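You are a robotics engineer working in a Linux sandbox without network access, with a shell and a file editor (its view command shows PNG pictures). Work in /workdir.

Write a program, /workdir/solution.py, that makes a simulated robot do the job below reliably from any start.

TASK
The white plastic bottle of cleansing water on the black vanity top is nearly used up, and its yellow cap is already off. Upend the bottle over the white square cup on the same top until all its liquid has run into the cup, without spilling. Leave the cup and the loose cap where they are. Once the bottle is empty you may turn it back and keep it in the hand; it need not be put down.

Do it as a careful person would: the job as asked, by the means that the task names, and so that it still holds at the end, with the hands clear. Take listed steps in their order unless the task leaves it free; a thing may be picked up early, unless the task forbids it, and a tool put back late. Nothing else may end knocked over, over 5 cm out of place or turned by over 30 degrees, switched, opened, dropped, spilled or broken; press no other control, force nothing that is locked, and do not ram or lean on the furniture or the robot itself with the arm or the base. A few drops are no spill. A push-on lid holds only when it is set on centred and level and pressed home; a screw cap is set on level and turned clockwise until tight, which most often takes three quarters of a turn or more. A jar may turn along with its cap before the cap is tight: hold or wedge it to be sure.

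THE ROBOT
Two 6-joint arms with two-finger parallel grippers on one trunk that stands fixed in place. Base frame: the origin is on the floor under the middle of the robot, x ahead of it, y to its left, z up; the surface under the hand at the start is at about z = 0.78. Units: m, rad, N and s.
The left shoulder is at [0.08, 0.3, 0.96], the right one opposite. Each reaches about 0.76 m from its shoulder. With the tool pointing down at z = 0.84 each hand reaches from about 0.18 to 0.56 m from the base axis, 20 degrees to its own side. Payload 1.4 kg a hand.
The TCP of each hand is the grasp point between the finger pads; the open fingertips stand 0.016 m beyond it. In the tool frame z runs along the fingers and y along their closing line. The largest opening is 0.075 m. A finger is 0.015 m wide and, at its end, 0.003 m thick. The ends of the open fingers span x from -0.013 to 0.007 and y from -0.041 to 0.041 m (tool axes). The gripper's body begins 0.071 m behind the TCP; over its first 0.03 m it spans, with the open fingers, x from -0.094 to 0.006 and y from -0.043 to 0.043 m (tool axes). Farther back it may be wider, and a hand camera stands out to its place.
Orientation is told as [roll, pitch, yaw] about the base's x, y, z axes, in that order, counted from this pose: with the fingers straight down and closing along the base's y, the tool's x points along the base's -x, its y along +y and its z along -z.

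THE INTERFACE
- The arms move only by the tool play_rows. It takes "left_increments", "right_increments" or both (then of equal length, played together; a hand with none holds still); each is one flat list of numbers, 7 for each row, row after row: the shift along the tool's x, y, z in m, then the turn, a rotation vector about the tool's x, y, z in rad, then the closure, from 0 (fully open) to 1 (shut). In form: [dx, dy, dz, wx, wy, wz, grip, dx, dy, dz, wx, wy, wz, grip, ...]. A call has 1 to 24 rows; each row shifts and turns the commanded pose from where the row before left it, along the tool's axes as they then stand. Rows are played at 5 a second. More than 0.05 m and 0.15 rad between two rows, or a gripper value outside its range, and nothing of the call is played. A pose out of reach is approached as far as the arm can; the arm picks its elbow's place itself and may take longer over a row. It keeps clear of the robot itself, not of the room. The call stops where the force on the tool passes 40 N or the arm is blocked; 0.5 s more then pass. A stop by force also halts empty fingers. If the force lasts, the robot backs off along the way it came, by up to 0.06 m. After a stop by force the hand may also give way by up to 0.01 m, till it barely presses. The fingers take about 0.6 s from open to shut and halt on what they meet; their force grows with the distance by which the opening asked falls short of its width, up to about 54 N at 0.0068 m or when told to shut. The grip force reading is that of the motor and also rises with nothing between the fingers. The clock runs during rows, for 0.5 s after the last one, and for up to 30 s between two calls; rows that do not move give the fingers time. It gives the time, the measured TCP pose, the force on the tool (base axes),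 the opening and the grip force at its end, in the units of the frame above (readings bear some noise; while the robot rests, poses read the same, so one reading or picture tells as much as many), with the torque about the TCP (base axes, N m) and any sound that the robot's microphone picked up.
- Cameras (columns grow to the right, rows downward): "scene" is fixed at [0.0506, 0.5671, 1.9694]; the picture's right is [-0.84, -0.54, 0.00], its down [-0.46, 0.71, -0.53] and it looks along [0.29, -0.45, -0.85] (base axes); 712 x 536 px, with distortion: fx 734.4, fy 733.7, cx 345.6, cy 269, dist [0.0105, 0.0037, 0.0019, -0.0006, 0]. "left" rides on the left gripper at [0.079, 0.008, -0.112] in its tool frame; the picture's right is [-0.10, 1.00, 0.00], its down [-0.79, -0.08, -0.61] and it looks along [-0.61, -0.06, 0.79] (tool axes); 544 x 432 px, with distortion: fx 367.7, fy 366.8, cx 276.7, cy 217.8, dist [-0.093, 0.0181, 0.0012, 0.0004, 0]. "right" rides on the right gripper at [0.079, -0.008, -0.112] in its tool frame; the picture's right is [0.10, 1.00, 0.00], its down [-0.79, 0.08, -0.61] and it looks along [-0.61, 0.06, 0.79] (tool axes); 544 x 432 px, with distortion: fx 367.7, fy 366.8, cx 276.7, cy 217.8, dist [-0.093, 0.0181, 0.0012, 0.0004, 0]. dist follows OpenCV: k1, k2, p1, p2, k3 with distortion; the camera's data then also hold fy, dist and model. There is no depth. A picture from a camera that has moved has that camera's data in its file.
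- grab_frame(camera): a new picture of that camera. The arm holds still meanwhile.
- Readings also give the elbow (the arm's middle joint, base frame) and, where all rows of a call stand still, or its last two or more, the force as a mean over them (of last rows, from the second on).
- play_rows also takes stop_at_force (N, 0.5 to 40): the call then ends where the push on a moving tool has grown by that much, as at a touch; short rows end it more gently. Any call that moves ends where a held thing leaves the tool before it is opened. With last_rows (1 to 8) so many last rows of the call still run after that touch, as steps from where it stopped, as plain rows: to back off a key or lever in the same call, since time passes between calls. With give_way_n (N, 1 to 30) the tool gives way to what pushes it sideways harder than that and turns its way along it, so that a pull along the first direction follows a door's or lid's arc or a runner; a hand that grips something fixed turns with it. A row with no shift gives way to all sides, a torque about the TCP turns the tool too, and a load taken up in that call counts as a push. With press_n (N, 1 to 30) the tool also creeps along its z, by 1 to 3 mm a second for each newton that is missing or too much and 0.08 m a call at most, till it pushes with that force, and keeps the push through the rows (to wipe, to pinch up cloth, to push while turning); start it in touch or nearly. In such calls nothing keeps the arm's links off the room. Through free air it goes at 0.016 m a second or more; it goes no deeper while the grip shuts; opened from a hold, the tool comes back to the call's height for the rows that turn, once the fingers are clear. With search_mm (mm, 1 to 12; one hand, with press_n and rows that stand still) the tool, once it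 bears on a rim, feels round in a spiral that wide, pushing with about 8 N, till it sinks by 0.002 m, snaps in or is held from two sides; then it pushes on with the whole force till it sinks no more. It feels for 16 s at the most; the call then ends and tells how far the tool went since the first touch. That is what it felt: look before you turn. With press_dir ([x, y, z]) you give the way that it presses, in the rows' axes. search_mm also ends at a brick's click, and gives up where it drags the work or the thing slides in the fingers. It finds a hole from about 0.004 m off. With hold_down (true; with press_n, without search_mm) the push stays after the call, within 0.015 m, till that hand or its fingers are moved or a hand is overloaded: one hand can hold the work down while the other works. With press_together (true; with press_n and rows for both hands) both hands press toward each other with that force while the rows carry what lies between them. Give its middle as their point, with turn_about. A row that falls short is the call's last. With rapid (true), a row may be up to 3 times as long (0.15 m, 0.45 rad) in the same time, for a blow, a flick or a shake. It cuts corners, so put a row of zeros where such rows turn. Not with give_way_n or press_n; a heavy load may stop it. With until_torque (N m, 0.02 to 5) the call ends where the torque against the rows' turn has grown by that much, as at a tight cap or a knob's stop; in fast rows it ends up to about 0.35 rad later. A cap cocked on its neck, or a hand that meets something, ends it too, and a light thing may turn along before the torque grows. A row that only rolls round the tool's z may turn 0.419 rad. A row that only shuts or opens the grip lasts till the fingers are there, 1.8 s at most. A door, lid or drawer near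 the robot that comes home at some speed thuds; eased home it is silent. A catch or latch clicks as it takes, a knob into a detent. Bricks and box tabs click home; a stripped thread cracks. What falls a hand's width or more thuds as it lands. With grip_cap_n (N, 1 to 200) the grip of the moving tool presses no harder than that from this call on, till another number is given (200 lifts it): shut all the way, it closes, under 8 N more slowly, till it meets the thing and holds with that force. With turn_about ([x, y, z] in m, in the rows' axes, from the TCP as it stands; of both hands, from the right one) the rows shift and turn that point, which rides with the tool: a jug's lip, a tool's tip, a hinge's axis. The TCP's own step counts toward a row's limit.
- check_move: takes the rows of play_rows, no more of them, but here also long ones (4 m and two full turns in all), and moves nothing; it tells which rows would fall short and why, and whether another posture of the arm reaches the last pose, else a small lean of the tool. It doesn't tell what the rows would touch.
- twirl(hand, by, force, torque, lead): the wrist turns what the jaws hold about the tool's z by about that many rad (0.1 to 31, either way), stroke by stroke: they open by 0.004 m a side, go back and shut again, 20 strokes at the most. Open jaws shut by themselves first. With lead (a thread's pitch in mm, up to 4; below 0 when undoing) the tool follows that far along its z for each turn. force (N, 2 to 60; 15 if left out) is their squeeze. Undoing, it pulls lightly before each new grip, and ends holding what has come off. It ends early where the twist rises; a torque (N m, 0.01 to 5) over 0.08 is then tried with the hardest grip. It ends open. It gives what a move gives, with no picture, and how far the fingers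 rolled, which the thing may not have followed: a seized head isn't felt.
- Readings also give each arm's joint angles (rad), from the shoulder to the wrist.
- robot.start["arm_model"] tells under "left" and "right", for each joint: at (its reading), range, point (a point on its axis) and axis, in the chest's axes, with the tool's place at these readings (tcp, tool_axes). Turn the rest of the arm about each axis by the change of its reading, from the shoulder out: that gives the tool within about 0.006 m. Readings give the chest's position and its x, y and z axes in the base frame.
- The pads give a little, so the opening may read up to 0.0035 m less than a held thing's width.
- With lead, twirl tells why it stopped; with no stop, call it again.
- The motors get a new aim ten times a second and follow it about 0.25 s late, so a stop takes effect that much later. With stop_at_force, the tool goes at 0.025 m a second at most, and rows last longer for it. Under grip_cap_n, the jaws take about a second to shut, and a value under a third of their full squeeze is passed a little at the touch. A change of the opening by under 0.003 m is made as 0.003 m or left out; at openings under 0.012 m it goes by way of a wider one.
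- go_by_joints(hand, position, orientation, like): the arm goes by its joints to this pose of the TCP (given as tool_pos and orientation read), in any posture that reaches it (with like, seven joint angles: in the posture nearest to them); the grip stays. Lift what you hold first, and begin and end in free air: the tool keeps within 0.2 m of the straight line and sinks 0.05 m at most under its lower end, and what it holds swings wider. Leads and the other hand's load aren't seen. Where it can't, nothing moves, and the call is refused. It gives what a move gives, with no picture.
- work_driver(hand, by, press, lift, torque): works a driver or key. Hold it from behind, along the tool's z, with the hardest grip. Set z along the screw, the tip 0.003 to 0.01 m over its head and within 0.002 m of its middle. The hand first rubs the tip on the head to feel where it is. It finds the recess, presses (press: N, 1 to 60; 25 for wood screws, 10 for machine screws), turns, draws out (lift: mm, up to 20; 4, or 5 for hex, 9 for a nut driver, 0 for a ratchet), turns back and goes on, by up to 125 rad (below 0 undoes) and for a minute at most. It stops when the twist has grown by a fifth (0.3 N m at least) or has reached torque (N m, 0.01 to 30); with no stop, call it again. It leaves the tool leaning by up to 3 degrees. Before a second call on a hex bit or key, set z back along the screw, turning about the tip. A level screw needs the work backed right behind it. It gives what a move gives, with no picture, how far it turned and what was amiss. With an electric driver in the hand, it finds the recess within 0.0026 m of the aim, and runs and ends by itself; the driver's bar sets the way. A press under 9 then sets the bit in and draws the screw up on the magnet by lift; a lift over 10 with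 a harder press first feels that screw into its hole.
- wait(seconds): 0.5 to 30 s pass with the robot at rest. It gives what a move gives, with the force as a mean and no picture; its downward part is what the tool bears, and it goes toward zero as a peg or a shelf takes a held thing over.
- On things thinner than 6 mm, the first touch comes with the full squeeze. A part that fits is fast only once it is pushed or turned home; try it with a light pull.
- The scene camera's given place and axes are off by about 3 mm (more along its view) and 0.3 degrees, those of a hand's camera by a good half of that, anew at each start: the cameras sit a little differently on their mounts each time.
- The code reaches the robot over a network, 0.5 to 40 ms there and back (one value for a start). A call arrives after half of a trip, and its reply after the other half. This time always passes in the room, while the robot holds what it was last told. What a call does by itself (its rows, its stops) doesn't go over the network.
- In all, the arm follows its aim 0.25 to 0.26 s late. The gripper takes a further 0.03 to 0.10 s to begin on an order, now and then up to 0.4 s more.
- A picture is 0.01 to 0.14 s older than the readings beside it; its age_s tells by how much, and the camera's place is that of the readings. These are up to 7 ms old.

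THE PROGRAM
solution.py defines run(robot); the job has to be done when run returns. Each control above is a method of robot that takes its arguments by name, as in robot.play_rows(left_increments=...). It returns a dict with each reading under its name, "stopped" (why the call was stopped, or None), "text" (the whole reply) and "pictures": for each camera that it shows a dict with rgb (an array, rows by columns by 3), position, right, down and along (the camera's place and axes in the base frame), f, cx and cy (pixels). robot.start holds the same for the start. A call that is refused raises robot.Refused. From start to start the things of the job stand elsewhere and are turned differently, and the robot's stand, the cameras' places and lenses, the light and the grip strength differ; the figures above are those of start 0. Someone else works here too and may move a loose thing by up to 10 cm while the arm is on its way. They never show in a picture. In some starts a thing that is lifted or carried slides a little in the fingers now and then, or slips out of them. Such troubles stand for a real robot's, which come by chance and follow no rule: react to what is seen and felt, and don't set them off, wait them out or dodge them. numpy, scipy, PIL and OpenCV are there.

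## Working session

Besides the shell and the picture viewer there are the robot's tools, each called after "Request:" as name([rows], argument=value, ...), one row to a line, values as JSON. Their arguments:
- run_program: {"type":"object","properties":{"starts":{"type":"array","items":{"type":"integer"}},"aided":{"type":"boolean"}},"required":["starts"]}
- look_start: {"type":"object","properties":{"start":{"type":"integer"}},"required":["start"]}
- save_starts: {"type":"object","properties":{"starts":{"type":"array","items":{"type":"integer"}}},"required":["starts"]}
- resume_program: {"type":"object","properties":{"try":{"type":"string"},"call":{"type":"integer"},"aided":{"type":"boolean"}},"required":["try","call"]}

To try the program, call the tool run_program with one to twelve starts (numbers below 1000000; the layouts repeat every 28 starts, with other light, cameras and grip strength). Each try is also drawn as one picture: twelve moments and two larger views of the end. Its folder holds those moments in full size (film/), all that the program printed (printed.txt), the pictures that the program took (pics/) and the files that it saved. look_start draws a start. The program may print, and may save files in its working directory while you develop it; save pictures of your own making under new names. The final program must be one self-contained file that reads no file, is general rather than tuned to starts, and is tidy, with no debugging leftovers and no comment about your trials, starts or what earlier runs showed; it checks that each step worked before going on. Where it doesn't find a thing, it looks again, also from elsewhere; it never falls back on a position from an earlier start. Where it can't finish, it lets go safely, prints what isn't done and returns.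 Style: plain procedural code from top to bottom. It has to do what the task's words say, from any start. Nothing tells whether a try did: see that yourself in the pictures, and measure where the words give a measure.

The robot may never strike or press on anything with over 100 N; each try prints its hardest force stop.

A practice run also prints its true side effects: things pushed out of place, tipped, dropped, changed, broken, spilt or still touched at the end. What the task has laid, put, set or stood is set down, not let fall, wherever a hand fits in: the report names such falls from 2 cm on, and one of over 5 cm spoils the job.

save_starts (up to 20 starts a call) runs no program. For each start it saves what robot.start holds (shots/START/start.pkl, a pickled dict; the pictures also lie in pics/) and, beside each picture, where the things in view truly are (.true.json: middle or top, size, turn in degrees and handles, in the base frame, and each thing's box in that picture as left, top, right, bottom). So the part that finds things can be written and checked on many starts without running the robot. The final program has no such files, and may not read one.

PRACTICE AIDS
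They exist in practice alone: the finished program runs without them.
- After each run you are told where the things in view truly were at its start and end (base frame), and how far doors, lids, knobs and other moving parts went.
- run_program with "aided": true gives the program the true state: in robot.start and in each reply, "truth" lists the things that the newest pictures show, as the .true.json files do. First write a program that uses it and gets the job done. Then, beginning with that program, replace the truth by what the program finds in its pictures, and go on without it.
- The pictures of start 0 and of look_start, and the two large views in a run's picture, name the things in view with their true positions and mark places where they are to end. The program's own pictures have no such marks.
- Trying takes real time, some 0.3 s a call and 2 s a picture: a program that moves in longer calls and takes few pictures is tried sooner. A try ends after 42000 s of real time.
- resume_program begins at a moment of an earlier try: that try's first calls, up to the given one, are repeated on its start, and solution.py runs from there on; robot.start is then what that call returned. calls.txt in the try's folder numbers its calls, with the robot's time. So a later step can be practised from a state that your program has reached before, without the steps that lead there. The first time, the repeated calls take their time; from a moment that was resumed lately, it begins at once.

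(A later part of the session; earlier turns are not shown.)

View /workdir/runs/012_start0/film.png

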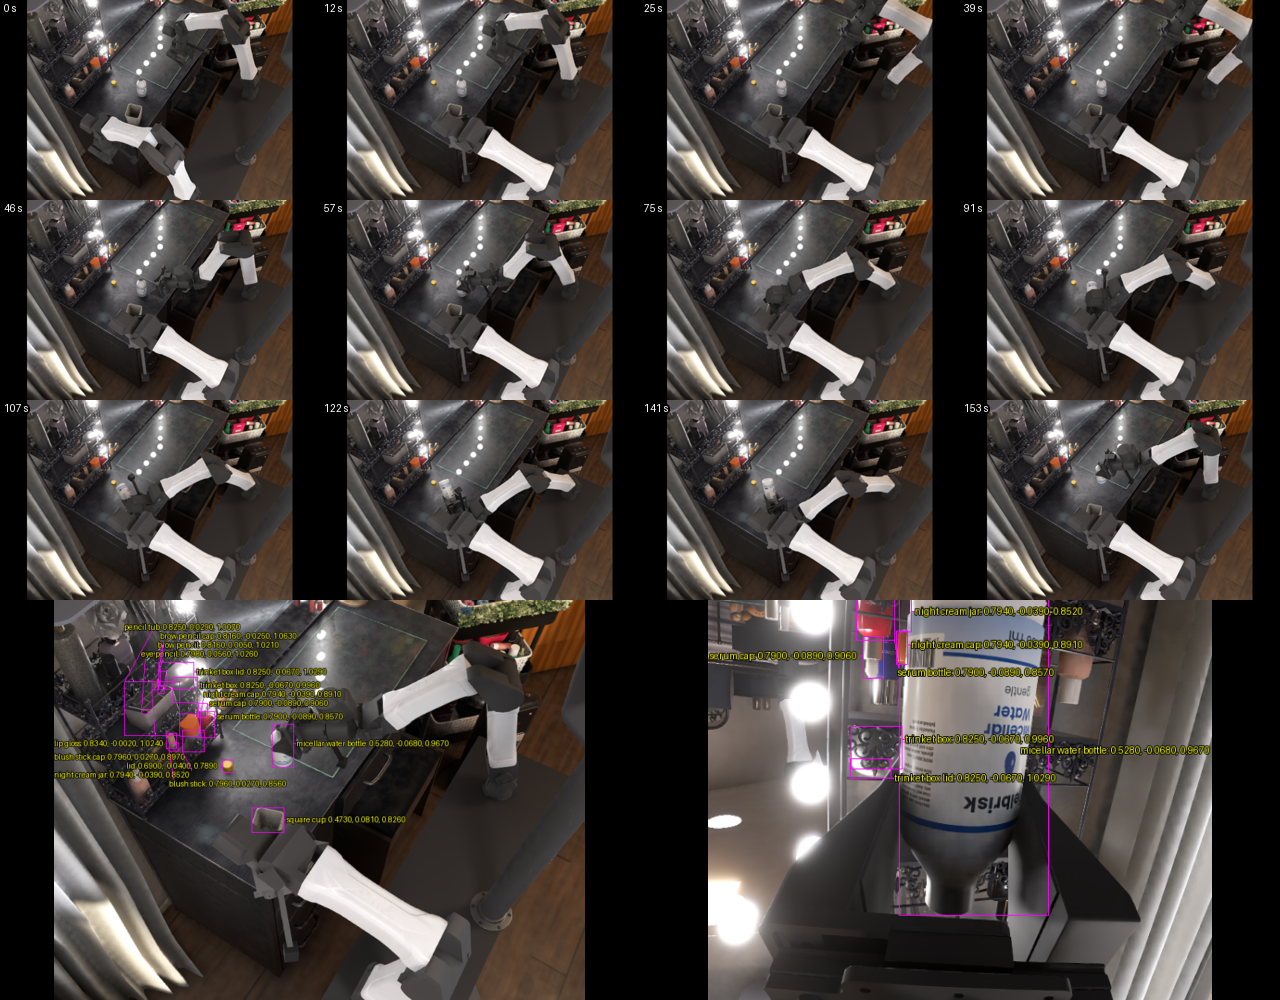

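```bash
cd /workdir; ls; ls runs | tail; wc -l src/*; cat mk.sh; cat src/p1_head.py src/p2_vision.py
```

```text
__pycache__
dev
lst.py
mk.sh
mont.py
pics
runs
shots
solution.py
src
start0
009_start0
010_start1
010_start12
010_start16
010_start20
010_start22
010_start4
010_start6
011_start26
012_start0
  150 src/p1_head.py
  266 src/p2_vision.py
   73 src/p3_calib.py
   79 src/p4_motion.py
  117 src/p5_find.py
  172 src/p6_plan.py
  145 src/p7_steps.py
 1002 total
#!/bin/bash
cd /workdir; cat src/p*.py > dev/sol.py; cat dev/sol.py $1 > solution.py
"""Empty the bottle of cleansing water into the square cup.

1. Both hand cameras look over the vanity top. Their pictures calibrate the arms, whose
   joint readings are some degrees off, and show where the bottle and the cup stand.
2. One hand takes the bottle from the side, just under its shoulder.
3. It carries the bottle to the cup and upends it slowly, with the lip low over the cup
   and the gripper above the stream. It lets it drain, turns it back and draws away.
"""
import itertools

import cv2
import numpy as np
from scipy.ndimage import maximum_filter
from scipy.optimize import least_squares
from scipy.spatial.distance import cdist
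from scipy.spatial.transform import Rotation

HANDS = ("left", "right")
OTHER = {"left": "right", "right": "left"}
UP = np.array([0.0, 0.0, 1.0])
DEG = np.pi / 180

# The things (m). Their own frames have the origin in the middle of the foot and z up.
TOP_Z = 0.78
BOTTLE_PROFILE = [(0.0, 0.0203), (0.003, 0.0238), (0.007, 0.0245), (0.086, 0.0245),
                  (0.093, 0.023), (0.1116, 0.0113), (0.125, 0.0113)]    # height, radius
BOTTLE_HEIGHT, NECK_RADIUS = BOTTLE_PROFILE[-1]
CUP_HEIGHT = 0.092
SEARCH_X, SEARCH_Y = (0.28, 0.82), (-0.36, 0.36)


# ---------------------------------------------------------------- kinematics

JOINTS = [0, 1, 3, 4, 5, 6]               # the six of the seven listed joints that move
FINGERS_DOWN = np.diag([-1.0, 1.0, -1.0])


def turn(vector):
    """The rotation matrix of a rotation vector."""
    return Rotation.from_rotvec(vector).as_matrix()


def turn_between(start, end):
    """The rotation vector that takes the axes start to the axes end."""
    return Rotation.from_matrix(end @ start.T).as_rotvec()


def unit(vector):
    return vector / np.linalg.norm(vector, axis=-1, keepdims=True)


def read_tool(reply, hand):
    axes = Rotation.from_euler("xyz", reply[hand + "_orientation"]).as_matrix() @ FINGERS_DOWN
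    return np.array(reply[hand + "_tool_pos"]), axes


def read_joints(reply, hand):
    return np.array(reply[hand + "_joint angles"])[JOINTS]


def read_camera(picture):
    axes = np.column_stack([picture["right"], picture["down"], picture["along"]])
    return np.array(picture["position"]), Rotation.from_matrix(axes).as_matrix()


def make_arm(start, hand):
    """An arm's geometry, what it was last told, and its errors (all zero as yet)."""
    model = start["arm_model"][hand]
    chest, chest_axes = np.array(start["chest position"]), np.array(start["chest axes"]).T
    tool, tool_axes = read_tool(start, hand)
    camera, camera_axes = read_camera(start["pictures"][hand])
    low, high = np.array(model["range"])[JOINTS].T
    return {"hand": hand, "side": 1 if hand == "left" else -1,
            "at": np.array(model["at"])[JOINTS], "low": low, "high": high,
            "points": np.array(model["point"])[JOINTS] @ chest_axes.T + chest,
            "axes": unit(np.array(model["axis"])[JOINTS] @ chest_axes.T),
            "tcp": chest_axes @ model["tcp"] + chest,
            "tool_axes": Rotation.from_matrix(chest_axes @ np.array(model["tool_axes"]).T).as_matrix(),
            "camera": tool_axes.T @ (camera - tool), "camera_axes": tool_axes.T @ camera_axes,
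            "q": read_joints(start, hand), "trim": np.zeros(6), "told": (tool, tool_axes), "grip": 0.0, "held": None,
            "errors": np.zeros(len(ARM_ERROR_SIZES)), "guess": np.zeros(len(ARM_ERROR_SIZES))}


def chain(arm, q):
    """The tool's place and axes, and each joint's point and axis, as the readings q tell them."""
    axes, shift = np.eye(3), np.zeros(3)
    points, directions = np.zeros((6, 3)), np.zeros((6, 3))
    for i, step in enumerate(turn(arm["axes"] * (q - arm["at"])[:, None])):
        points[i], directions[i] = axes @ arm["points"][i] + shift, axes @ arm["axes"][i]
        axes = axes @ step
        shift = points[i] - axes @ arm["points"][i]
    return axes @ arm["tcp"] + shift, axes @ arm["tool_axes"], points, directions


# Likely sizes of an arm's errors: joint offsets, shift of the whole arm, shift and turn
# of its camera on the mount, and sag (rad for each m that the shoulder reaches out).
ARM_ERROR_SIZES = np.r_[np.array([0.6, 0.6, 0.6, 3.5, 3.0, 3.5]) * DEG, [0.002] * 3,
                        [0.0015] * 3, [0.2 * DEG] * 3, 0.015]
SCENE_ERROR_SIZES = np.r_[[0.004] * 3, [0.3 * DEG] * 3]


def true_chain(arm, q):
    """Like chain, with the arm's errors. The tool's place is read rightly in the start posture."""
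    errors = arm["errors"]
    if arm.get("shift_of") is not errors:
        arm["shift_of"] = errors
        arm["shift"] = arm["tcp"] - chain(arm, arm["at"] + errors[:6])[0] + errors[6:9]
    offsets = errors[:6].copy()
    offsets[1] += errors[15] * 0.25 * (np.sin(q[1]) - np.sin(arm["at"][1]))
    tool, axes, points, directions = chain(arm, q + offsets)
    return tool + arm["shift"], axes, points + arm["shift"], directions


def true_tool(arm, q):
    return true_chain(arm, q)[:2]


def camera_on_tool(arm):
    return arm["camera"] + arm["errors"][9:12], turn(arm["errors"][12:15]) @ arm["camera_axes"]


def within_range(arm, q):
    """q, kept off the joints' stops and off the stretched-out elbow."""
    q = np.clip(q, arm["low"] + 0.06, arm["high"] - 0.06)
    q[2] = max(q[2], 0.5)
    return q


def solve_pose(arm, place, axes, q):
    """Joint readings near q that truly put the tool at this pose, or None."""
    for _ in range(40):
        tool, tool_axes, points, directions = true_chain(arm, q)
        miss = np.r_[place - tool, 0.2 * turn_between(tool_axes, axes)]
        if np.linalg.norm(miss) < 1e-4:
            return q
        jacobian = np.hstack([np.cross(directions, tool - points), 0.2 * directions]).T
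        step = np.linalg.solve(jacobian.T @ jacobian + 1e-5 * np.eye(6), jacobian.T @ miss)
        q = within_range(arm, q + step * min(1.0, 0.4 / np.abs(step).max()))
    return None


def raised(arm, q, height):
    tool, axes = true_tool(arm, q)
    return solve_pose(arm, tool + height * UP, axes, q)


def between(postures, count):
    """Postures along the straight joint paths through these, count on each leg."""
    legs = [np.linspace(a, b, count, endpoint=False) for a, b in zip(postures, postures[1:])]
    return np.vstack([*legs, postures[-1]])


# ---------------------------------------------------------------- outlines in pictures

def round_rings(profile, count=40):
    angles = np.arange(count) * 2 * np.pi / count
    return np.array([[r * np.cos(a), r * np.sin(a), z] for z, r in profile for a in angles])


def square_ring(z, half_x, half_y, corner):
    """A rectangle with rounded corners."""
    angles = (np.arange(24) + 0.5) * np.pi / 12
    x, y = np.cos(angles), np.sin(angles)
    return np.column_stack([np.sign(x) * (half_x - corner) + corner * x,
                            np.sign(y) * (half_y - corner) + corner * y, np.full(24, z)])


# Each shape: the corners of its convex parts, the inner edge of its opening, the yaws in which
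# it looks different, and its height and ground plan (half sides and corner radius).
SHAPES = {
    "bottle": {"parts": [round_rings(BOTTLE_PROFILE[:-1]), round_rings(BOTTLE_PROFILE[-2:])],
               "opening": round_rings([(BOTTLE_HEIGHT, NECK_RADIUS - 0.0005)]), "yaws": [0.0],
               "height": BOTTLE_HEIGHT, "plan": (0.0245, 0.0245, 0.0245)},
    "cup": {"parts": [np.vstack([square_ring(0.0046, 0.0312, 0.0291, 0.0123),
                                 square_ring(CUP_HEIGHT, 0.0361, 0.0341, 0.012)])],
            "opening": square_ring(CUP_HEIGHT, 0.0322, 0.0302, 0.0082), "yaws": np.arange(0, 90, 15) * DEG,
            "height": CUP_HEIGHT, "plan": (0.0361, 0.0341, 0.012)},
}


def finger_corners(width, side):
    """The corners of one finger, in the tool's frame."""
    corners = np.array([[-0.005, 0.001, 0.018], [0.007, 0.001, 0.018], [0.007, 0.012, -0.02],
                        [-0.035, 0.004, -0.005], [-0.065, 0.01, -0.026], [-0.094, 0.0, -0.047],
                        [-0.094, 0.02, -0.05], [-0.045, 0.026, -0.05], [0.007, 0.03, -0.05],
                        [0.007, 0.0, -0.05]])
    return (corners + [0, width / 2, 0]) * [1, side, 1]


def to_pixels(view, points):
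    """Where points, given in the camera's frame, show in its picture."""
    depth = np.maximum(points[..., 2], 0.01)
    x, y = points[..., 0] / depth, points[..., 1] / depth
    k1, k2, p1, p2, k3 = view["dist"]
    r = np.minimum(x * x + y * y, 1.6)
    bent = [x * k + 2 * p1 * x * y + p2 * (r + 2 * x * x), y * k + p1 * (r + 2 * y * y) + 2 * p2 * x * y]
    return np.stack(bent, axis=-1) * view["focal"] + view["centre"]


def make_view(job, camera, picture):
    """A picture with its camera's data, its edge directions and the part that the fingers leave free."""
    grey = picture["rgb"].astype(np.float32).mean(axis=2)
    view = {"camera": camera, "pose": read_camera(picture),
            "focal": np.array([picture["f"], picture.get("fy", picture["f"])]),
            "centre": np.array([picture["cx"], picture["cy"]]),
            "dist": np.array(picture.get("dist", np.zeros(5)), float),
            "grey": cv2.GaussianBlur((grey + 5) ** 0.75, (0, 0), 0.8),
            "free": np.zeros(grey.shape, np.uint8)}
    view["free"][3:-3, 3:-3] = 1
    if camera in HANDS:
        arm = job["arms"][camera]
        view["q"] = read_joints(job["reply"], camera)
        palm = np.array([[x, y, -0.056] for x in (-0.094, 0.008) for y in (-0.06, 0.06)])
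        width = job["reply"][camera + "_gripper_width"]
        hidden = np.zeros_like(view["free"])
        for corners in (palm, finger_corners(width, 1), finger_corners(width, -1)):
            pixels = to_pixels(view, (corners - arm["camera"]) @ arm["camera_axes"])
            cv2.fillConvexPoly(hidden, cv2.convexHull(pixels.astype(np.int32)), 1)
        view["free"][cv2.dilate(hidden, np.ones((13, 13), np.uint8)) > 0] = 0
    log = cv2.GaussianBlur(np.log(grey + 15), (0, 0), 0.9)
    gx, gy = cv2.Sobel(log, -1, 1, 0) / 8, cv2.Sobel(log, -1, 0, 1) / 8
    size = np.sqrt(gx * gx + gy * gy + 0.025 ** 2)
    gx, gy = gx / size, gy / size
    edges = cv2.GaussianBlur(np.dstack([gx, gy, gx * gx - gy * gy, 2 * gx * gy]), (0, 0), 1.0)
    view["edges"] = edges * view["free"][..., None]
    return view


def view_pose(job, view):
    """Where the camera truly was, by the present calibration."""
    if view["camera"] == "scene":
        errors = job["scene_errors"]
        return view["pose"][0] + errors[:3], turn(errors[3:]) @ view["pose"][1]
    arm = job["arms"][view["camera"]]
    return compose(true_tool(arm, view["q"]), camera_on_tool(arm))


def compose(outer, inner):
    return outer[0] + outer[1] @ inner[0], outer[1] @ inner[1]


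def seen_from(frame, pose):
    return frame[1].T @ (pose[0] - frame[0]), frame[1].T @ pose[1]


def standing(place):
    """The pose of an upright thing at place = (x, y, z, yaw)."""
    return place[:3], turn(place[3] * UP)


def walk_hull(view, corners, pose, step):
    """Points along the outline of a convex part, their outward normals, and the outline in pixels."""
    def pixels_of(points):
        return to_pixels(view, points @ pose[1].T + pose[0])

    seen = corners @ pose[1].T + pose[0]
    hull = cv2.convexHull(np.float32(seen[:, :2] / np.maximum(seen[:, 2:], 0.01)), returnPoints=False).ravel()
    loop = corners[np.r_[hull, hull[0]]]
    border = pixels_of(loop)
    way = np.r_[0, np.cumsum(np.linalg.norm(np.diff(border, axis=0), axis=1))]
    count = int(np.clip(way[-1] / step, 4, 400))
    stations = (np.arange(count) + 0.5) * way[-1] / count
    behind, points, ahead = [np.column_stack([np.interp((stations + d) % way[-1], way, c) for c in loop.T])
                             for d in (-0.7, 0.0, 0.7)]
    tangents = pixels_of(ahead) - pixels_of(behind) + 1e-9
    return points, unit(tangents[:, ::-1] * [1, -1]), np.float32(border)


def outline(view, name, pose, step):
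    """A thing's edges at a pose in the camera's frame: points on it, and normals from light to dark."""
    def depth_inside(points, border):
        pixels = to_pixels(view, points @ pose[1].T + pose[0]).tolist()
        return np.array([cv2.pointPolygonTest(border, pixel, True) for pixel in pixels])

    parts = [walk_hull(view, corners, pose, step) for corners in SHAPES[name]["parts"]]
    edges = []
    for part in parts:
        keep = np.ones(len(part[0]), bool)
        for other in parts:
            if other is not part:
                keep &= depth_inside(part[0], other[2]) < -0.5
        edges.append((part[0][keep], part[1][keep]))
    opening = SHAPES[name]["opening"]
    if unit(pose[1] @ opening.mean(axis=0) + pose[0]) @ pose[1][:, 2] < -0.25:
        points, normals, _ = walk_hull(view, opening, pose, step)
        keep = np.max([depth_inside(points, part[2]) for part in parts], axis=0) > 2.0
        edges.append((points[keep], -normals[keep]))
    return np.vstack([e[0] for e in edges]), np.vstack([e[1] for e in edges])


def sample(image, pixels):
    columns = np.clip(pixels[..., 0] + 0.5, 0, image.shape[1] - 1).astype(int)
    rows = np.clip(pixels[..., 1] + 0.5, 0, image.shape[0] - 1).astype(int)
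    return image[rows, columns]


def edge_score(view, points, normals):
    """How well the picture's edges follow an outline: about 0 by chance, 1 at best."""
    nx, ny = normals.T
    wanted = np.column_stack([-0.3 * nx, -0.3 * ny, 0.7 * (nx * nx - ny * ny), 1.4 * nx * ny])
    return np.einsum("...ij,ij->...", sample(view["edges"], to_pixels(view, points)), wanted) / len(normals)


def nearest_edges(view, pixels, normals, reach):
    """The clearest edge across the outline within reach pixels of each point, and a weight for it."""
    offsets = np.arange(-reach - 1, reach + 1.01, 0.5)
    profile = 0
    for aside in (-1, 0, 1):
        spots = np.float32((pixels + aside * normals[:, ::-1] * [1, -1])[:, None] + offsets[:, None] * normals[:, None])
        profile = profile + cv2.remap(view["grey"], spots[..., 0], spots[..., 1], cv2.INTER_LINEAR,
                                      borderMode=cv2.BORDER_REPLICATE) / 3
    drop = profile[:, :-2] - profile[:, 2:]
    strength, offsets = np.maximum(drop, -0.6 * drop), offsets[2:-2]
    before, here, after = strength[:, :-2], strength[:, 1:-1], strength[:, 2:]
    merit = np.sqrt(here) * ((here >= before) & (here > after)) * np.exp(-0.6 * (offsets / reach) ** 2)
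    best = np.arange(len(pixels)), merit.argmax(axis=1)
    bend = np.minimum(before[best] - 2 * here[best] + after[best], -1e-6)
    shifts = offsets[best[1]] + 0.25 * np.clip((before[best] - after[best]) / bend, -1, 1)
    weights = np.clip(here[best] - 0.2, 0, 1) * (merit[best] > 0) * sample(view["free"], pixels)
    return pixels + shifts[:, None] * normals, weights


THING_MIDDLE = np.array([0.0, 0.0, 0.06])
CLEAR_SCORE = 0.48


def nudged(pose, change):
    """A pose, shifted by change[:3] and turned about the thing's middle by change[3:]."""
    axes = turn(change[3:]) @ pose[1]
    return pose[0] + change[:3] + (pose[1] - axes) @ THING_MIDDLE, axes


def change_between(start, end):
    return np.r_[end[0] - start[0] + (end[1] - start[1]) @ THING_MIDDLE, turn_between(start[1], end[1])]


def fit_outline(view, name, pose, slack):
    """Fit a thing's outline to the picture, from a pose that is up to slack (m) off.

    Gives None where too little of it shows, else the fitted pose in the camera's frame, its
    edge score, and the linear misfit (rows @ change + rest, in standard deviations) around it.
    """
    middle = pose[0] + pose[1] @ THING_MIDDLE
    if middle[2] < 0.05:
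        return None
    points, normals = outline(view, name, pose, 3.0)
    points = points @ pose[1].T + pose[0]
    if sample(view["free"], to_pixels(view, points)).mean() < 0.35:
        return None
    distance = np.linalg.norm(middle)
    steps = np.linspace(-slack, slack, 2 * int(slack * view["focal"][0] / distance / 1.5) + 3)
    shifts = np.array([[x, y, 0] + ahead * slack * unit(middle) for x in steps for y in steps for ahead in (-1, 0, 1)])
    scores = edge_score(view, points[::2] + shifts[:, None], normals[::2])
    change = np.r_[shifts[np.argmax(scores - 0.03 * (shifts ** 2).sum(axis=1) / slack ** 2)], 0, 0, 0]
    leeway = np.r_[[2 * slack] * 3, [0.04] * 3] + np.r_[0, 0, 0, 0.1 * np.abs(pose[1][:, 2])]
    for reach in (4, 3, 2, 2):
        now = nudged(pose, change)
        points, normals = outline(view, name, now, 3.0)
        pixels = to_pixels(view, points @ now[1].T + now[0])
        targets, weights = nearest_edges(view, pixels, normals, reach)
        moved = [nudged(now, 1e-5 * e) for e in np.eye(6)]
        slopes = np.column_stack([((to_pixels(view, points @ m[1].T + m[0]) - pixels) * normals).sum(axis=1) / 1e-5
                                  for m in moved])
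        misses, step = ((pixels - targets) * normals).sum(axis=1), np.zeros(6)
        for _ in range(8):
            trust = weights / np.hypot(1, (slopes @ step + misses) / (0.25 * reach))
            step = -np.linalg.lstsq(np.vstack([slopes * trust[:, None], np.diag(1 / leeway)]),
                                    np.r_[misses * trust, change / leeway], rcond=None)[0]
        change = change + step
    pose = nudged(pose, change)
    points = points @ pose[1].T + pose[0]
    shown = sample(view["free"], to_pixels(view, points)).mean()
    if shown < 0.35:
        return None
    basis, rows = np.linalg.qr(slopes * trust[:, None])
    floor = np.r_[[0.0005 + 0.003 * distance] * 2, 0.0005 + 0.008 * distance, [0.01] * 3]
    whiten = np.linalg.inv(np.linalg.cholesky(np.eye(6) + (rows * floor ** 2) @ rows.T))
    return {"view": view, "pose": pose, "shown": shown, "score": edge_score(view, points, normals) / shown,
            "rows": whiten @ rows, "rest": whiten @ basis.T @ ((slopes @ step + misses) * trust)}


def sight(job, views, name, pose, slack):
    """The outlines that clearly show a thing near this pose in the base frame."""
    fits = [fit_outline(view, name, seen_from(view_pose(job, view), pose), slack) for view in views]
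    return [fit for fit in fits if fit and fit["score"] > CLEAR_SCORE]


def misfit(job, sighting, pose):
    """How far a pose in the base frame is from what a fitted outline showed."""
    seen = seen_from(view_pose(job, sighting["view"]), pose)
    return sighting["rows"] @ change_between(sighting["pose"], seen) + sighting["rest"]


def search_top(job, views, name, x_range, y_range):
    """The upright place in this area whose outline the views support best, and that support."""
    cell, tile = 0.004, 12
    xs, ys = [np.arange(np.ceil((high - low) / cell / tile) * tile) * cell + low for low, high in (x_range, y_range)]
    grid = np.stack(np.meshgrid(xs, ys, [TOP_Z], indexing="ij"), axis=-1)[:, :, 0]
    yaws = SHAPES[name]["yaws"]
    support = np.zeros((len(yaws), len(xs), len(ys)))
    for view in views:
        camera = view_pose(job, view)
        scores = np.zeros_like(support)
        for i, j in itertools.product(range(0, len(xs), tile), range(0, len(ys), tile)):
            feet = (grid[i:i + tile, j:j + tile] - camera[0]) @ camera[1]
            foot = feet.mean(axis=(0, 1))
            if foot[2] < 0.08 or not sample(view["free"], to_pixels(view, feet + camera[1][2] * 0.06)).any():
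                continue
            for k, yaw in enumerate(yaws):
                axes = camera[1].T @ turn(yaw * UP)
                points, normals = outline(view, name, (foot, axes), 0.007 * view["focal"][0] / foot[2])
                scores[k, i:i + tile, j:j + tile] = edge_score(view, feet[:, :, None] + points @ axes.T, normals)
        support += np.maximum(maximum_filter(scores, size=(1, 5, 5)) - 0.15, 0) + 0.1 * scores
    k, i, j = np.unravel_index(support.argmax(), support.shape)
    return np.r_[grid[i, j], yaws[k]], support.max()
```

```bash
cd /workdir; cat src/p3_calib.py src/p4_motion.py src/p5_find.py
```

```text
# ---------------------------------------------------------------- calibration

def match_features(views):
    """For each two views, the rays (in each camera's frame) to the features that both show."""
    detector = cv2.SIFT_create(nfeatures=1500, contrastThreshold=0.015)
    found = []
    for view in views:
        image = np.uint8(255 * (view["grey"] / view["grey"].max()) ** 0.8)
        spots, descriptors = detector.detectAndCompute(image, cv2.erode(view["free"], np.ones((9, 9), np.uint8)))
        if len(spots) > 1:
            lens = np.vstack([np.column_stack([np.diag(view["focal"]), view["centre"]]), UP])
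            flat = cv2.undistortPoints(np.array([[s.pt] for s in spots]), lens, view["dist"])[:, 0]
            found.append((view, np.column_stack([flat, np.ones(len(flat))]), descriptors))
    pairs = []
    for (view_a, rays_a, described_a), (view_b, rays_b, described_b) in itertools.combinations(found, 2):
        matches = [best for best, second in cv2.BFMatcher().knnMatch(described_a, described_b, k=2)
                   if best.distance < 0.72 * second.distance]
        pairs.append((view_a, view_b, rays_a[[m.queryIdx for m in matches]], rays_b[[m.trainIdx for m in matches]]))
    return pairs


def rays_in_room(job, pair):
    """The first camera's place, the way from it to the second, and both cameras' rays in the base frame."""
    (place_a, axes_a), (place_b, axes_b) = view_pose(job, pair[0]), view_pose(job, pair[1])
    return place_a, place_b - place_a, pair[2] @ axes_a.T, pair[3] @ axes_b.T


def calibrate_wrist(job, arm, pairs):
    """Find an arm's joint offsets roughly: the rays to one feature from several postures have to meet."""
    def misses(scaled, tolerance):
        arm["errors"] = np.r_[scaled, np.zeros(len(ARM_ERROR_SIZES) - 6)] * ARM_ERROR_SIZES
        rows = [1.5 * scaled]
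        for pair in pairs:
            _, base, first, second = rays_in_room(job, pair)
            across = np.cross(base, first), np.cross(base, second)
            off_line = (across[0] * second).sum(axis=1) / np.linalg.norm(np.hstack(across), axis=1) / tolerance
            rows.append(off_line / np.hypot(1, off_line))
        return np.concatenate(rows)

    scaled = np.zeros(6)
    for tolerance in (0.033, 0.014, 0.0055):
        scaled = least_squares(misses, scaled, args=(tolerance,), max_nfev=30).x
    arm["errors"] = arm["guess"] = np.r_[0, 0, 0, scaled[3:], np.zeros(len(ARM_ERROR_SIZES) - 6)] * ARM_ERROR_SIZES


def tempered(miss):
    """A misfit that counts for less where it is too large to be noise."""
    return miss / (1 + miss @ miss / 16) ** 0.35


def adjust(job):
    """Fit the errors of arms and cameras, and the places of the things, to all sightings so far."""
    arms, stands = list(job["arms"].values()), job["stands"]
    arm_sizes = np.minimum(ARM_ERROR_SIZES, 1.5 * DEG)
    sizes = np.r_[np.tile(arm_sizes, 2), SCENE_ERROR_SIZES, np.tile([0.1, 0.1, 0.002, 1.0], len(stands))]
    expected = np.concatenate([arm["guess"] for arm in arms] + [np.zeros(6)]
                              + [[*stand["place"][:2], TOP_Z, stand["place"][3]] for stand in stands])
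    present = np.concatenate([arm["errors"] for arm in arms] + [job["scene_errors"]] + [s["place"] for s in stands])
    count = len(arm_sizes)

    def misses(scaled):
        values = expected + scaled * sizes
        arms[0]["errors"], arms[1]["errors"], job["scene_errors"], places = np.split(
            values, [count, 2 * count, 2 * count + 6])
        rows = [scaled]
        for stand, place in zip(stands, places.reshape(-1, 4)):
            stand["place"] = place
            rows += [tempered(misfit(job, sighting, standing(place))) for sighting in stand["sightings"]]
        return np.concatenate(rows)

    misses(least_squares(misses, (present - expected) / sizes, max_nfev=8).x)


# ---------------------------------------------------------------- moving and looking

def play(job, arm, postures, **options):
    """Play one row for each posture. Raises RuntimeError where they aren't followed or the bottle is lost."""
    hand = arm["hand"]
    for first in range(0, len(postures), 24):
        rows = []
        for q in postures[first:first + 24]:
            (place, axes), (told, told_axes) = chain(arm, q + arm["trim"])[:2], arm["told"]
            rows += [*told_axes.T @ (place - told), *told_axes.T @ turn_between(told_axes, axes), arm["grip"]]
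            arm["q"], arm["told"] = q, (place, axes)
        reply = job["robot"].play_rows(**{hand + "_increments": [float(value) for value in rows]}, **options)
        job["reply"] = reply
        trouble = reply["stopped"] or next((key for key in reply if "out of reach" in key), None)
        if trouble:
            arm["q"], arm["trim"] = read_joints(reply, hand), np.zeros(6)
            arm["told"] = chain(arm, arm["q"])[:2]
        check_hold(job, arm)
        if trouble:
            raise RuntimeError(f"the {hand} arm stopped short ({trouble})")


def check_hold(job, arm):
    if arm["held"] is not None and job["reply"][arm["hand"] + "_gripper_width"] < 0.036:
        arm["held"] = None
        raise RuntimeError("the bottle slipped out of the fingers")


def move(job, arm, postures, speed=0.16, turn_speed=0.55):
    """Go through the postures, at no more than speed (m/s) and turn_speed (rad/s), easing in and out."""
    path = between([arm["q"], *postures], 8)
    poses = [chain(arm, q)[:2] for q in path]
    lasts = [max(np.linalg.norm(b[0] - a[0]) / speed, np.linalg.norm(turn_between(a[1], b[1])) / turn_speed, 1e-6)
             for a, b in zip(poses, poses[1:])]
    clock = np.r_[0, np.cumsum(lasts)]
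    paces = np.r_[0.4, np.ones(int(np.ceil(5 * clock[-1]))), 0.4, 0.0]
    times = np.cumsum(paces) / paces.sum() * clock[-1]
    play(job, arm, np.column_stack([np.interp(times, clock, angles) for angles in path.T]))


def trim(job, arm):
    """The soft joints come to rest beside their aim, so aim off from now on. Gives the tool's miss."""
    reached = read_joints(job["reply"], arm["hand"])
    trimmed = within_range(arm, arm["q"] + np.clip(arm["trim"] + 0.7 * (arm["q"] - reached), -0.03, 0.03))
    arm["trim"] = trimmed - arm["q"]
    return np.linalg.norm(chain(arm, reached)[0] - chain(arm, arm["q"])[0])


def settle(job, arm):
    for _ in range(3):
        if trim(job, arm) < 0.0025:
            break
        play(job, arm, [arm["q"]] * 2)


def set_grip(job, arm, closure, **options):
    arm["grip"] = closure
    play(job, arm, [arm["q"]] * 7, **options)


def look(job, *cameras):
    return [make_view(job, c, job["robot"].grab_frame(camera=c)["pictures"][c]) for c in cameras]


def look_posture(arm, eye, target, roll=0.0):
    """The posture with the camera at eye and the target in the part of its picture clear of the fingers."""
    along = unit(np.subtract(target, eye))
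    right = unit(np.cross(UP, along))
    camera, camera_axes = camera_on_tool(arm)
    axes = np.column_stack([right, np.cross(along, right), along])
    axes = axes @ turn([0, 0, roll]) @ turn([-0.27, 0, 0]) @ camera_axes.T
    return solve_pose(arm, eye - axes @ camera, axes, arm["at"])


def watch_posture(job, arm, target=(0.52, 0.0, 0.83)):
    """Where a hand waits out of the other's way, with the target in view."""
    return look_posture(arm, np.array([0.22, 0.36 * arm["side"], 1.14]), target)


# ---------------------------------------------------------------- finding the things

# Views over the top for the left hand (the right one mirrors them): eye, target, roll.
SURVEY = [((0.36, 0.34, 1.10), (0.54, 0.04, 0.82), 0.0), ((0.32, 0.22, 1.15), (0.53, -0.02, 0.82), 0.5),
          ((0.27, 0.14, 1.16), (0.58, 0.02, 0.82), 0.0), ((0.22, 0.22, 1.10), (0.58, 0.00, 0.83), -0.4)]
SECOND_SURVEY = [((0.24, 0.30, 1.08), (0.42, 0.12, 0.82), 0.0), ((0.20, 0.16, 1.10), (0.42, -0.08, 0.82), 0.0),
                 ((0.34, 0.14, 1.12), (0.68, 0.10, 0.82), 0.0), ((0.36, 0.30, 1.08), (0.64, -0.10, 0.82), 0.0)]


def survey(job, arm, spots):
    """Look over the top from several postures, and end where the hand waits."""
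    mirror = np.array([1, arm["side"], 1])
    postures = [look_posture(arm, mirror * eye, mirror * target, arm["side"] * roll) for eye, target, roll in spots]
    arm["grip"] = 0.9
    views = []
    for q in [*postures, watch_posture(job, arm)]:
        if q is not None:
            move(job, arm, [q])
            views += look(job, arm["hand"])
    return views


def evidence(sightings):
    return sum((sighting["score"] - 0.3) * sighting["shown"] for sighting in sightings)


def locate(job, name, views):
    """Find a thing in the views, where it stood or elsewhere, and keep the sightings. Tells whether it shows.

    job["stand"][name] stays the same entry as long as the thing stays in its place.
    """
    known, area, there = job["stand"].get(name), (SEARCH_X, SEARCH_Y), []
    if known:
        area = [(middle - 0.14, middle + 0.14) for middle in known["place"][:2]]
        near = sight(job, views, name, standing(known["place"]), 0.008)
        there = [s for s in near if np.linalg.norm(misfit(job, s, standing(known["place"]))) < 6]
        if len(there) == len(near) > 1:
            known["sightings"] += there
            return True
    place = search_top(job, views, name, *area)[0]
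    places = [place, place + [0, 0, 0, np.pi / 2]] if name == "cup" else [place]
    place, sightings = max(((p, sight(job, views, name, standing(p), 0.012)) for p in places),
                           key=lambda option: evidence(option[1]))
    if evidence(there) > max(0.8 * evidence(sightings), 0.15):
        known["sightings"] += there
        return True
    if evidence(sightings) < (0.3 if known else 0.8):
        return False
    job["stand"][name] = {"place": place, "sightings": sightings}
    job["stands"].append(job["stand"][name])
    return True


def find_rack(job):
    """The front left corner of the rack behind the things, from the features that the surveys matched."""
    points = [np.zeros((0, 3))]
    for pair in job["pairs"]:
        origin, base, first, second = rays_in_room(job, pair)
        across = np.cross(unit(first), unit(second)) + 1e-9
        spread = np.linalg.norm(across, axis=1)
        depth = (np.cross(base, unit(second)) * across).sum(axis=1) / spread ** 2
        meet = (spread > 0.12) & (np.abs(across @ base) / spread < 0.005 * depth)
        points.append((origin + unit(first) * depth[:, None])[meet])
    x, y, z = np.vstack(points).T
    last = np.max([stand["place"][:2] for stand in job["stand"].values()], axis=0)
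    behind = (z > TOP_Z + 0.025) & (x > last[0] + 0.04) & (x < 1.05) & (y > -0.15) & (y < 0.35)
    if behind.sum() < 12:
        return last + [0.08, 0.08]
    front = np.percentile(x[behind], 20) - 0.004
    return np.array([front, max(np.percentile(y[behind & (x < front + 0.06)], 95), last[1] + 0.03)])


def find_things(job):
    """Look for bottle and cup with both hands and the scene camera, again from elsewhere if need be."""
    job["stand"], views = {}, []
    for spots in (SURVEY, SECOND_SURVEY):
        for arm in job["arms"].values():
            own = survey(job, arm, spots)
            pairs = match_features(own)
            if not arm["guess"].any():
                calibrate_wrist(job, arm, pairs)
            job["pairs"] += pairs
            views += own
        views += look(job, "scene")
        missing = [name for name in SHAPES if name not in job["stand"] and not locate(job, name, views)]
        if not missing:
            adjust(job)
            job["rack"] = find_rack(job)
            return
    raise RuntimeError(f"no upright {' and no '.join(missing)} is in sight")


def has_moved(job, names, views):
    """Look whether these things still stand in their places, and refine the calibration by them."""
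    before = [job["stand"][name] for name in names]
    missing = [name for name in names if not locate(job, name, views)]
    if missing:
        raise RuntimeError(f"the {missing[0]} is no longer in sight")
    adjust(job)
    return any(np.linalg.norm(job["stand"][name]["place"][:2] - old["place"][:2]) > 0.008
               for name, old in zip(names, before))


def find_in_hand(job, arm, views):
    """Refit the bottle's pose in the hand: it may have slid or turned between the pads."""
    tool, before = true_tool(arm, read_joints(job["reply"], arm["hand"])), arm["held"]
    sightings = sight(job, views, "bottle", compose(tool, before), 0.012)

    def held(scaled):
        return nudged(before, np.array([0.004 * scaled[0], 0, 0.004 * scaled[1], 0, 0.06 * scaled[2], 0]))

    def misses(scaled):
        return np.concatenate([scaled] + [tempered(misfit(job, s, compose(tool, held(scaled)))) for s in sightings])

    arm["held"] = held(least_squares(misses, np.zeros(3)).x)
```

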